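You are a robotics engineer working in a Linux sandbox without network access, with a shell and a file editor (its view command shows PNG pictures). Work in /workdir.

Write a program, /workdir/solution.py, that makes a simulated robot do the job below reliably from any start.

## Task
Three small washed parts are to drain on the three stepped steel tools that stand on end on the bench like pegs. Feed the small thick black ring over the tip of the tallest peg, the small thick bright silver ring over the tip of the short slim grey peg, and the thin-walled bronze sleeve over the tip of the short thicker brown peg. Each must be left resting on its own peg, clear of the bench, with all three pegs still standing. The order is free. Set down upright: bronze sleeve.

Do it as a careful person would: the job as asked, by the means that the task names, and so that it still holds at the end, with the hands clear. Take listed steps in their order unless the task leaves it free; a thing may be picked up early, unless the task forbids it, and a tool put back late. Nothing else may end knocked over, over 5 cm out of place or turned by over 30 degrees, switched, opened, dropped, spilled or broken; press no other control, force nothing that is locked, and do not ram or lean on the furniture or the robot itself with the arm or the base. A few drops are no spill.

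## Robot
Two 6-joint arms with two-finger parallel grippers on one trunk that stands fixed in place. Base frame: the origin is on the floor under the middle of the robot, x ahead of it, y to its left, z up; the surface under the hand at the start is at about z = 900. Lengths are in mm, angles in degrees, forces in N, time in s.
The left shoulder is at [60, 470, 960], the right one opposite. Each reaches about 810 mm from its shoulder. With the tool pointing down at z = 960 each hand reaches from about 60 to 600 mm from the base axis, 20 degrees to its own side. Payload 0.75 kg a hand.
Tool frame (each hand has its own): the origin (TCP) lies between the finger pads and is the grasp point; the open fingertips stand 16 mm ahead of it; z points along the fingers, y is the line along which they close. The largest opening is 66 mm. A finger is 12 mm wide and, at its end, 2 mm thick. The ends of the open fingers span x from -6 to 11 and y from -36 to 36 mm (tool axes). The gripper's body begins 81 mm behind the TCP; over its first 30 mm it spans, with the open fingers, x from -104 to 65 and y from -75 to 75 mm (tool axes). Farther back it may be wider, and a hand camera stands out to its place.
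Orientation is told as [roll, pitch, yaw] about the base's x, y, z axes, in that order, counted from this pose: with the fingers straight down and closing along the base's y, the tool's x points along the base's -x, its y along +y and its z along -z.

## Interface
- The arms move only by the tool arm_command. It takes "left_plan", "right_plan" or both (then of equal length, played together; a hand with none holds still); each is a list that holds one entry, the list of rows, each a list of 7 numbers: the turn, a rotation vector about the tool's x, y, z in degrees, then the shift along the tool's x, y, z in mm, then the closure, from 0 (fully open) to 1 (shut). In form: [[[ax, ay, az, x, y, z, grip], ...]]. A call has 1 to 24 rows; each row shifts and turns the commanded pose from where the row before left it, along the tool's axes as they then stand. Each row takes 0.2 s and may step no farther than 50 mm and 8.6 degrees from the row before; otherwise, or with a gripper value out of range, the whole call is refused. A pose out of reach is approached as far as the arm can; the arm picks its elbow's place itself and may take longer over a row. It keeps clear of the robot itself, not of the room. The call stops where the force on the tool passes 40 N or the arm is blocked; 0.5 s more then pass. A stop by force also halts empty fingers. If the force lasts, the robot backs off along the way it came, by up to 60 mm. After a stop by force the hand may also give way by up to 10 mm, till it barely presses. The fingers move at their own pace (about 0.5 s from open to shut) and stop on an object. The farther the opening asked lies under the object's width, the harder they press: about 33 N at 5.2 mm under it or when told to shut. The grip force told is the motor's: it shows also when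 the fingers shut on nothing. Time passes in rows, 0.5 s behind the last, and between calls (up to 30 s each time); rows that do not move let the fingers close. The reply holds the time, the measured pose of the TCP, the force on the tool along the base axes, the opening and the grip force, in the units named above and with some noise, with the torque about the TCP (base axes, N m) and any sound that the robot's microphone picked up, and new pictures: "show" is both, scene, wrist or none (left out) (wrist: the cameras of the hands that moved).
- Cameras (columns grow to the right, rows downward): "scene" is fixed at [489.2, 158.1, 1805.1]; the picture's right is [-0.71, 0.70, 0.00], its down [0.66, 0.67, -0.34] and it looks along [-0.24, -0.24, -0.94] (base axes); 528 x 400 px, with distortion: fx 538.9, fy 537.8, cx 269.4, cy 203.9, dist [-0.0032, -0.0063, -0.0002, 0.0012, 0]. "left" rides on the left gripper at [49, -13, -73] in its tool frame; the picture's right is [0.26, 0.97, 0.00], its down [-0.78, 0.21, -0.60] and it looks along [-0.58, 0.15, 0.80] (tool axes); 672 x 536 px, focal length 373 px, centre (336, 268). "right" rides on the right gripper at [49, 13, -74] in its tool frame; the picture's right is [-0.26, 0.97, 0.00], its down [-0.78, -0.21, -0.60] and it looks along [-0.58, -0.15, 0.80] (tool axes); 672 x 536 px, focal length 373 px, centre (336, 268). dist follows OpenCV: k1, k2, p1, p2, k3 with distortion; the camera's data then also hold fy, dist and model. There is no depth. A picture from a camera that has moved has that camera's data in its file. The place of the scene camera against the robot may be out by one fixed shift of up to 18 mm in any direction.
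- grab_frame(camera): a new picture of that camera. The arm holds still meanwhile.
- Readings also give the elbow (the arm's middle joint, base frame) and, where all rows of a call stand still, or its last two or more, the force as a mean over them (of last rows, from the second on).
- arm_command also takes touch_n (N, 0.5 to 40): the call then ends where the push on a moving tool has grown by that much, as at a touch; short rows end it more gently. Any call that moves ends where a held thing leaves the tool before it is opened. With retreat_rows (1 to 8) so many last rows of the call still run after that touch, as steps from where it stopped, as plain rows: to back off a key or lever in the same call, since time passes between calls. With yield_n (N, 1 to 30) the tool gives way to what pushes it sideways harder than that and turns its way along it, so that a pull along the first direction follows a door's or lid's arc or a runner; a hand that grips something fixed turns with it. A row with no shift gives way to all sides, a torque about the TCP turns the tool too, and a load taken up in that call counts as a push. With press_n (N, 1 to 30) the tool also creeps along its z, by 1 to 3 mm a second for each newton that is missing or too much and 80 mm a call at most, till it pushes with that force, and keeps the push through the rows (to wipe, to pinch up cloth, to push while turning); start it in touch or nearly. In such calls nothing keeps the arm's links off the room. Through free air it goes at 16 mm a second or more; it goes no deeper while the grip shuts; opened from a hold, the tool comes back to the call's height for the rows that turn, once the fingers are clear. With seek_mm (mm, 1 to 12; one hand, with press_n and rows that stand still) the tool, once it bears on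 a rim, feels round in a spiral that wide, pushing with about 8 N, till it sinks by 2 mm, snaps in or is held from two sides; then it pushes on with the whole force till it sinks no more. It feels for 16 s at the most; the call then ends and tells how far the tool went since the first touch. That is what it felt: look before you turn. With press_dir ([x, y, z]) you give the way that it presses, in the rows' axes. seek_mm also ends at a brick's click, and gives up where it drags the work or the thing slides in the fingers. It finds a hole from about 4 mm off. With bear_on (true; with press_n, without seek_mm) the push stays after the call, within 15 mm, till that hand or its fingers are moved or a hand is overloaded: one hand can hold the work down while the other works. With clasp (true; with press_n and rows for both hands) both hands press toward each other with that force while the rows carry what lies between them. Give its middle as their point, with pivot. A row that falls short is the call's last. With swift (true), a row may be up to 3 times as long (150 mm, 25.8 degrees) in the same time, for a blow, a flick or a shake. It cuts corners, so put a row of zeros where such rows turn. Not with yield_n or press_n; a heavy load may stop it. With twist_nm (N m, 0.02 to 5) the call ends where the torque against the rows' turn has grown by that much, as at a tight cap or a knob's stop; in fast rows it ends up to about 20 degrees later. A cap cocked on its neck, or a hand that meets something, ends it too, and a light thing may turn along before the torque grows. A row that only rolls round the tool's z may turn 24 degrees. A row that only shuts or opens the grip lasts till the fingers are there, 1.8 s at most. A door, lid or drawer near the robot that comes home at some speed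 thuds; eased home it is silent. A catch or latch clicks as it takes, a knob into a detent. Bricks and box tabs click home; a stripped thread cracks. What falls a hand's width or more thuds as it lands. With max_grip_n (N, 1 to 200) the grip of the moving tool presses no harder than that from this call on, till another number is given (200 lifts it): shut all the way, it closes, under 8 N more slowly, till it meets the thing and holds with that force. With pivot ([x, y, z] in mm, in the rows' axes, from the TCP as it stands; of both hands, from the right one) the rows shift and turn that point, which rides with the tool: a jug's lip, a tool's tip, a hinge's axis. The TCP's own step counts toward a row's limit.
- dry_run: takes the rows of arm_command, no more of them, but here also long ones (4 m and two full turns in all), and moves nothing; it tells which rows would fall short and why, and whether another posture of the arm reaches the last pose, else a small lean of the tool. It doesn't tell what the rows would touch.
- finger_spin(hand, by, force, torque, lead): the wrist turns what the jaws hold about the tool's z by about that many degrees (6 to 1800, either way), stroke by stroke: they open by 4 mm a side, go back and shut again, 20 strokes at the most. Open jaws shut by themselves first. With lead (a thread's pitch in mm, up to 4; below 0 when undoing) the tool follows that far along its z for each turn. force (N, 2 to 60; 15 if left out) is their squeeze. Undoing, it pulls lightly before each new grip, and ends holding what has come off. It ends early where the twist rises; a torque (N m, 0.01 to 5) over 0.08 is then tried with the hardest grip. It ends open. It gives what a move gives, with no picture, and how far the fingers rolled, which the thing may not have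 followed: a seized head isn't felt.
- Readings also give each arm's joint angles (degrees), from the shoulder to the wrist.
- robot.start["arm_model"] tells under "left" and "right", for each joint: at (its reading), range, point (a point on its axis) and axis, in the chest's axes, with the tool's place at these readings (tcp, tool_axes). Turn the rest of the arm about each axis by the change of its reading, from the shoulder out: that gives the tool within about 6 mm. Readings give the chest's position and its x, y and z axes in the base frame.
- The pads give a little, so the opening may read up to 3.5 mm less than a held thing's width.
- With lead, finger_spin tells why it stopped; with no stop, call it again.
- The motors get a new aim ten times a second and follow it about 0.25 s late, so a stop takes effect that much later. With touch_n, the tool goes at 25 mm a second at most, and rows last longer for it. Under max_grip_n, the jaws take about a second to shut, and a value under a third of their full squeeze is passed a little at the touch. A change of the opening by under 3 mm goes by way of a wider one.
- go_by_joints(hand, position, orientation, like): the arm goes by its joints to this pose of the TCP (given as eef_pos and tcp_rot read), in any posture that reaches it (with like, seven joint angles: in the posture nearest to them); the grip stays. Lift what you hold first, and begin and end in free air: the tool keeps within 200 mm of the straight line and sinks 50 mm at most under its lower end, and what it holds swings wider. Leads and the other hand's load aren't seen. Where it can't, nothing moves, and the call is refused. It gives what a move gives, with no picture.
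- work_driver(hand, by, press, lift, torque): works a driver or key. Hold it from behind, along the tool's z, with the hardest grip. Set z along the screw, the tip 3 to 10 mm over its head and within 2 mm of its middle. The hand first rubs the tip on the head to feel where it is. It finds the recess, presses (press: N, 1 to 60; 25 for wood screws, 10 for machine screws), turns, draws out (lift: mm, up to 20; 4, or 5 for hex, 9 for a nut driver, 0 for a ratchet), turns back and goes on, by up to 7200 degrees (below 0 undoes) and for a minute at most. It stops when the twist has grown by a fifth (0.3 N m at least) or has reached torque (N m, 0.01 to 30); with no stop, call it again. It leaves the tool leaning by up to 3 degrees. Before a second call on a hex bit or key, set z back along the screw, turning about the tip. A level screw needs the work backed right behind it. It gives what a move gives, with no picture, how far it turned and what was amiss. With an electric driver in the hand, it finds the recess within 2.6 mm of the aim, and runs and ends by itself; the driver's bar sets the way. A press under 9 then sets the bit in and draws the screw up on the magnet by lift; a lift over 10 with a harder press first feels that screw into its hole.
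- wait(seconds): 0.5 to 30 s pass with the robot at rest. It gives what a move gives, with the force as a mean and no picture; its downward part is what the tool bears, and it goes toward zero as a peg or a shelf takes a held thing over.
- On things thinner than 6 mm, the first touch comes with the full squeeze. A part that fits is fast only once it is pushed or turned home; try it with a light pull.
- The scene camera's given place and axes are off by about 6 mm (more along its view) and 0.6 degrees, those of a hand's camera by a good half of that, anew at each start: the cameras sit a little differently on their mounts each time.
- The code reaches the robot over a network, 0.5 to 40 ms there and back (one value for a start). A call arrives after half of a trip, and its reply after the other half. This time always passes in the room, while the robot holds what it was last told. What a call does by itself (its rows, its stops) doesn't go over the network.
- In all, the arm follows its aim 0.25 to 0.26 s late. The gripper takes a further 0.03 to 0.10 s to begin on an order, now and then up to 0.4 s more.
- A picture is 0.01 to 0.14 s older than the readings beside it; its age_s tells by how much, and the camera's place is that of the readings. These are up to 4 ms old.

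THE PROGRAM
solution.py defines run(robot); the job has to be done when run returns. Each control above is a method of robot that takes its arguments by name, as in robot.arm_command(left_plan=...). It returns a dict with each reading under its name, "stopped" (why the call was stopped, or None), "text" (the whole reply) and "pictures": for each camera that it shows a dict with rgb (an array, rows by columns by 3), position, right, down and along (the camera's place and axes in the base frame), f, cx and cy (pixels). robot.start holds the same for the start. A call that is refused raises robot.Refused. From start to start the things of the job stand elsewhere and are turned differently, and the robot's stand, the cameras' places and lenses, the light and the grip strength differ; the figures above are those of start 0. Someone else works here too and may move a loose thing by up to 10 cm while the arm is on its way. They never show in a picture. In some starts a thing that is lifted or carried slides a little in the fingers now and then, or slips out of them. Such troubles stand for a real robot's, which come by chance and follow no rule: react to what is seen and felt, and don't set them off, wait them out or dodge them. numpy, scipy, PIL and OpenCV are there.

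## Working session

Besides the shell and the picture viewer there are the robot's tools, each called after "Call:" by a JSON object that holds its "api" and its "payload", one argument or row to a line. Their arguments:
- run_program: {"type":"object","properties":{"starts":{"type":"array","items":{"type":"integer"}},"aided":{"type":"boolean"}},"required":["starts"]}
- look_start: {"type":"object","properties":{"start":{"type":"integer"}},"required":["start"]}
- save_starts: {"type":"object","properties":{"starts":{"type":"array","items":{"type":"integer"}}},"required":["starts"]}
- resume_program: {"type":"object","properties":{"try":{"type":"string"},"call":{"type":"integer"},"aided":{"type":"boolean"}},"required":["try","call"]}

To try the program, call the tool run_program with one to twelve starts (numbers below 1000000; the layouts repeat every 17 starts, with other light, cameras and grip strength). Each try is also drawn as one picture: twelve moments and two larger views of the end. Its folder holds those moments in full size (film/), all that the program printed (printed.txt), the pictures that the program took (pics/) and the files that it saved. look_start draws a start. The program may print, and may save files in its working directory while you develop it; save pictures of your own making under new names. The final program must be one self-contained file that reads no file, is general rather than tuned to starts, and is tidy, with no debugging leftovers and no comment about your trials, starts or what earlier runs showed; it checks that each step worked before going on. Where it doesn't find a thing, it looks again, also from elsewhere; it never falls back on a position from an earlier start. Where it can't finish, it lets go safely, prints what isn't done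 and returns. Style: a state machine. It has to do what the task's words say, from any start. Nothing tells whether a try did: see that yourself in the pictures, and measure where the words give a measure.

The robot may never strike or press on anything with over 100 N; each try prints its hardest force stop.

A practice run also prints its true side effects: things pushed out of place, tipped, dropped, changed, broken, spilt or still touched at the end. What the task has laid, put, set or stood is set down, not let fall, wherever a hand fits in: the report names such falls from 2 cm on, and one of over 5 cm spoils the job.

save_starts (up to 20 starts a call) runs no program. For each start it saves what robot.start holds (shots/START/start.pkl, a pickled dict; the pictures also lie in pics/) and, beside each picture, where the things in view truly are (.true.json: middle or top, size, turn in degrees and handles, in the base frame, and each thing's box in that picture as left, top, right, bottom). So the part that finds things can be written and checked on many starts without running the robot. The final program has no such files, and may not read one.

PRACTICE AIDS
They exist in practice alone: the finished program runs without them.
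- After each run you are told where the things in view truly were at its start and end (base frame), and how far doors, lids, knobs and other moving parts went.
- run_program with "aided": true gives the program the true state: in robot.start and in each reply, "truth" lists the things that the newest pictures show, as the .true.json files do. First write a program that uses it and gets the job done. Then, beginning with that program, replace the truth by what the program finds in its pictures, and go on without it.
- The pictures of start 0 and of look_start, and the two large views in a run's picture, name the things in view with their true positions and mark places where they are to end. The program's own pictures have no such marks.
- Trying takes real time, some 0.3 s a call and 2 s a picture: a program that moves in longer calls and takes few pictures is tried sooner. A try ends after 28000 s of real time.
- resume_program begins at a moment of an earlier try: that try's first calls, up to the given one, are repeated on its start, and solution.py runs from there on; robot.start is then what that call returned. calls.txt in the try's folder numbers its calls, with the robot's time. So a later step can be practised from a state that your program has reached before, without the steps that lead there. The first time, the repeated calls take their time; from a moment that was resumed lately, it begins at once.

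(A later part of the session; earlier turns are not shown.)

```bash
cd /workdir && cmp solution.py dev/final_021.py.txt && echo same && python3 -c "import ast;ast.parse(open('solution.py').read());print('parses')" && wc -l solution.py && grep -nE "truth|DBG|open\(|imwrite|pickle|np\.load|np\.save" solution.py; ls -d runs/* | tail -20; sed -n 1,40p solution.py
```

```text
same
parses
1577 solution.py
runs/020_start55
runs/020_start63
runs/020_start66
runs/021_start102
runs/021_start103
runs/021_start104
runs/021_start105
runs/021_start106
runs/021_start107
runs/021_start108
runs/021_start109
runs/021_start110
runs/021_start111
runs/021_start112
runs/021_start113
runs/022_start114
runs/022_start115
runs/022_start116
runs/022_start117
runs/022_start118
"""Feed two rings and a sleeve over three pegs that stand on a bench.

The hand cameras find each thing by fitting its outline to the edges in their pictures. Every
sighting refines both a map of the bench and the errors of the arm's readings.

The job is a state machine (class Job):

    begin > search > choose > approach > grasp > lift > carry > align > feed > release > choose

    survey           a thing is not where it was, or all seems done: look at everything again
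    back_off         the part does not pass the peg's tip cleanly: rise and align anew
    set_down, lower  the held thing can't be fed as it is: stand it on the bench
    recover          a move was stopped, a grip missed or the thing slipped out
    withdraw, report nothing is left that can be done: park the arm and tell what is undone

Lengths are in mm and angles in degrees, in the base frame, unless it says otherwise.
"""
import contextlib
import itertools
from dataclasses import dataclass, field

import cv2
import numpy as np
from scipy.spatial.transform import Rotation

BENCH = 900.0
UP = np.array([0.0, 0.0, 1.0])


def unit(v):
    return v / np.linalg.norm(v, axis=-1, keepdims=True)


def across(direction):
    """Two unit vectors square to a direction, as rows."""
    return np.linalg.svd(direction[None])[2][1:]


def turn(rotvec):
    """Rotation matrix of a rotation vector in radians."""
```

```bash
cd /workdir && for s in $(seq 102 118); do d=$(ls -d runs/*_start$s | tail -1); echo "== $d"; cat $d/printed.txt | tail -12; done
```

```text
== runs/021_start102
== runs/021_start103
Interrupted in 'lift': the fingers have lost their load
Interrupted in 'carry': stopped in row 19 (right hand): the held thing left the tool; the commanded pose is now the measured one
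Interrupted in 'lift': the fingers have lost their load
Interrupted in 'carry': stopped in row 11 (left hand): the held thing left the tool; the commanded pose is now the measured one
== runs/021_start104
== runs/021_start105
Interrupted in 'carry': stopped in row 14 (right hand): the held thing left the tool; the commanded pose is now the measured one
Interrupted in 'lift': the fingers have lost their load
== runs/021_start106
Interrupted in 'carry': stopped in row 13 (right hand): the held thing left the tool; the commanded pose is now the measured one
== runs/021_start107
== runs/021_start108
Interrupted in 'lift': stopped in row 1 (right hand): the held thing left the tool; the commanded pose is now the measured one
== runs/021_start109
== runs/021_start110
== runs/021_start111
== runs/021_start112
== runs/021_start113
== runs/022_start114
== runs/022_start115
== runs/022_start116
== runs/022_start117
== runs/022_start118
```

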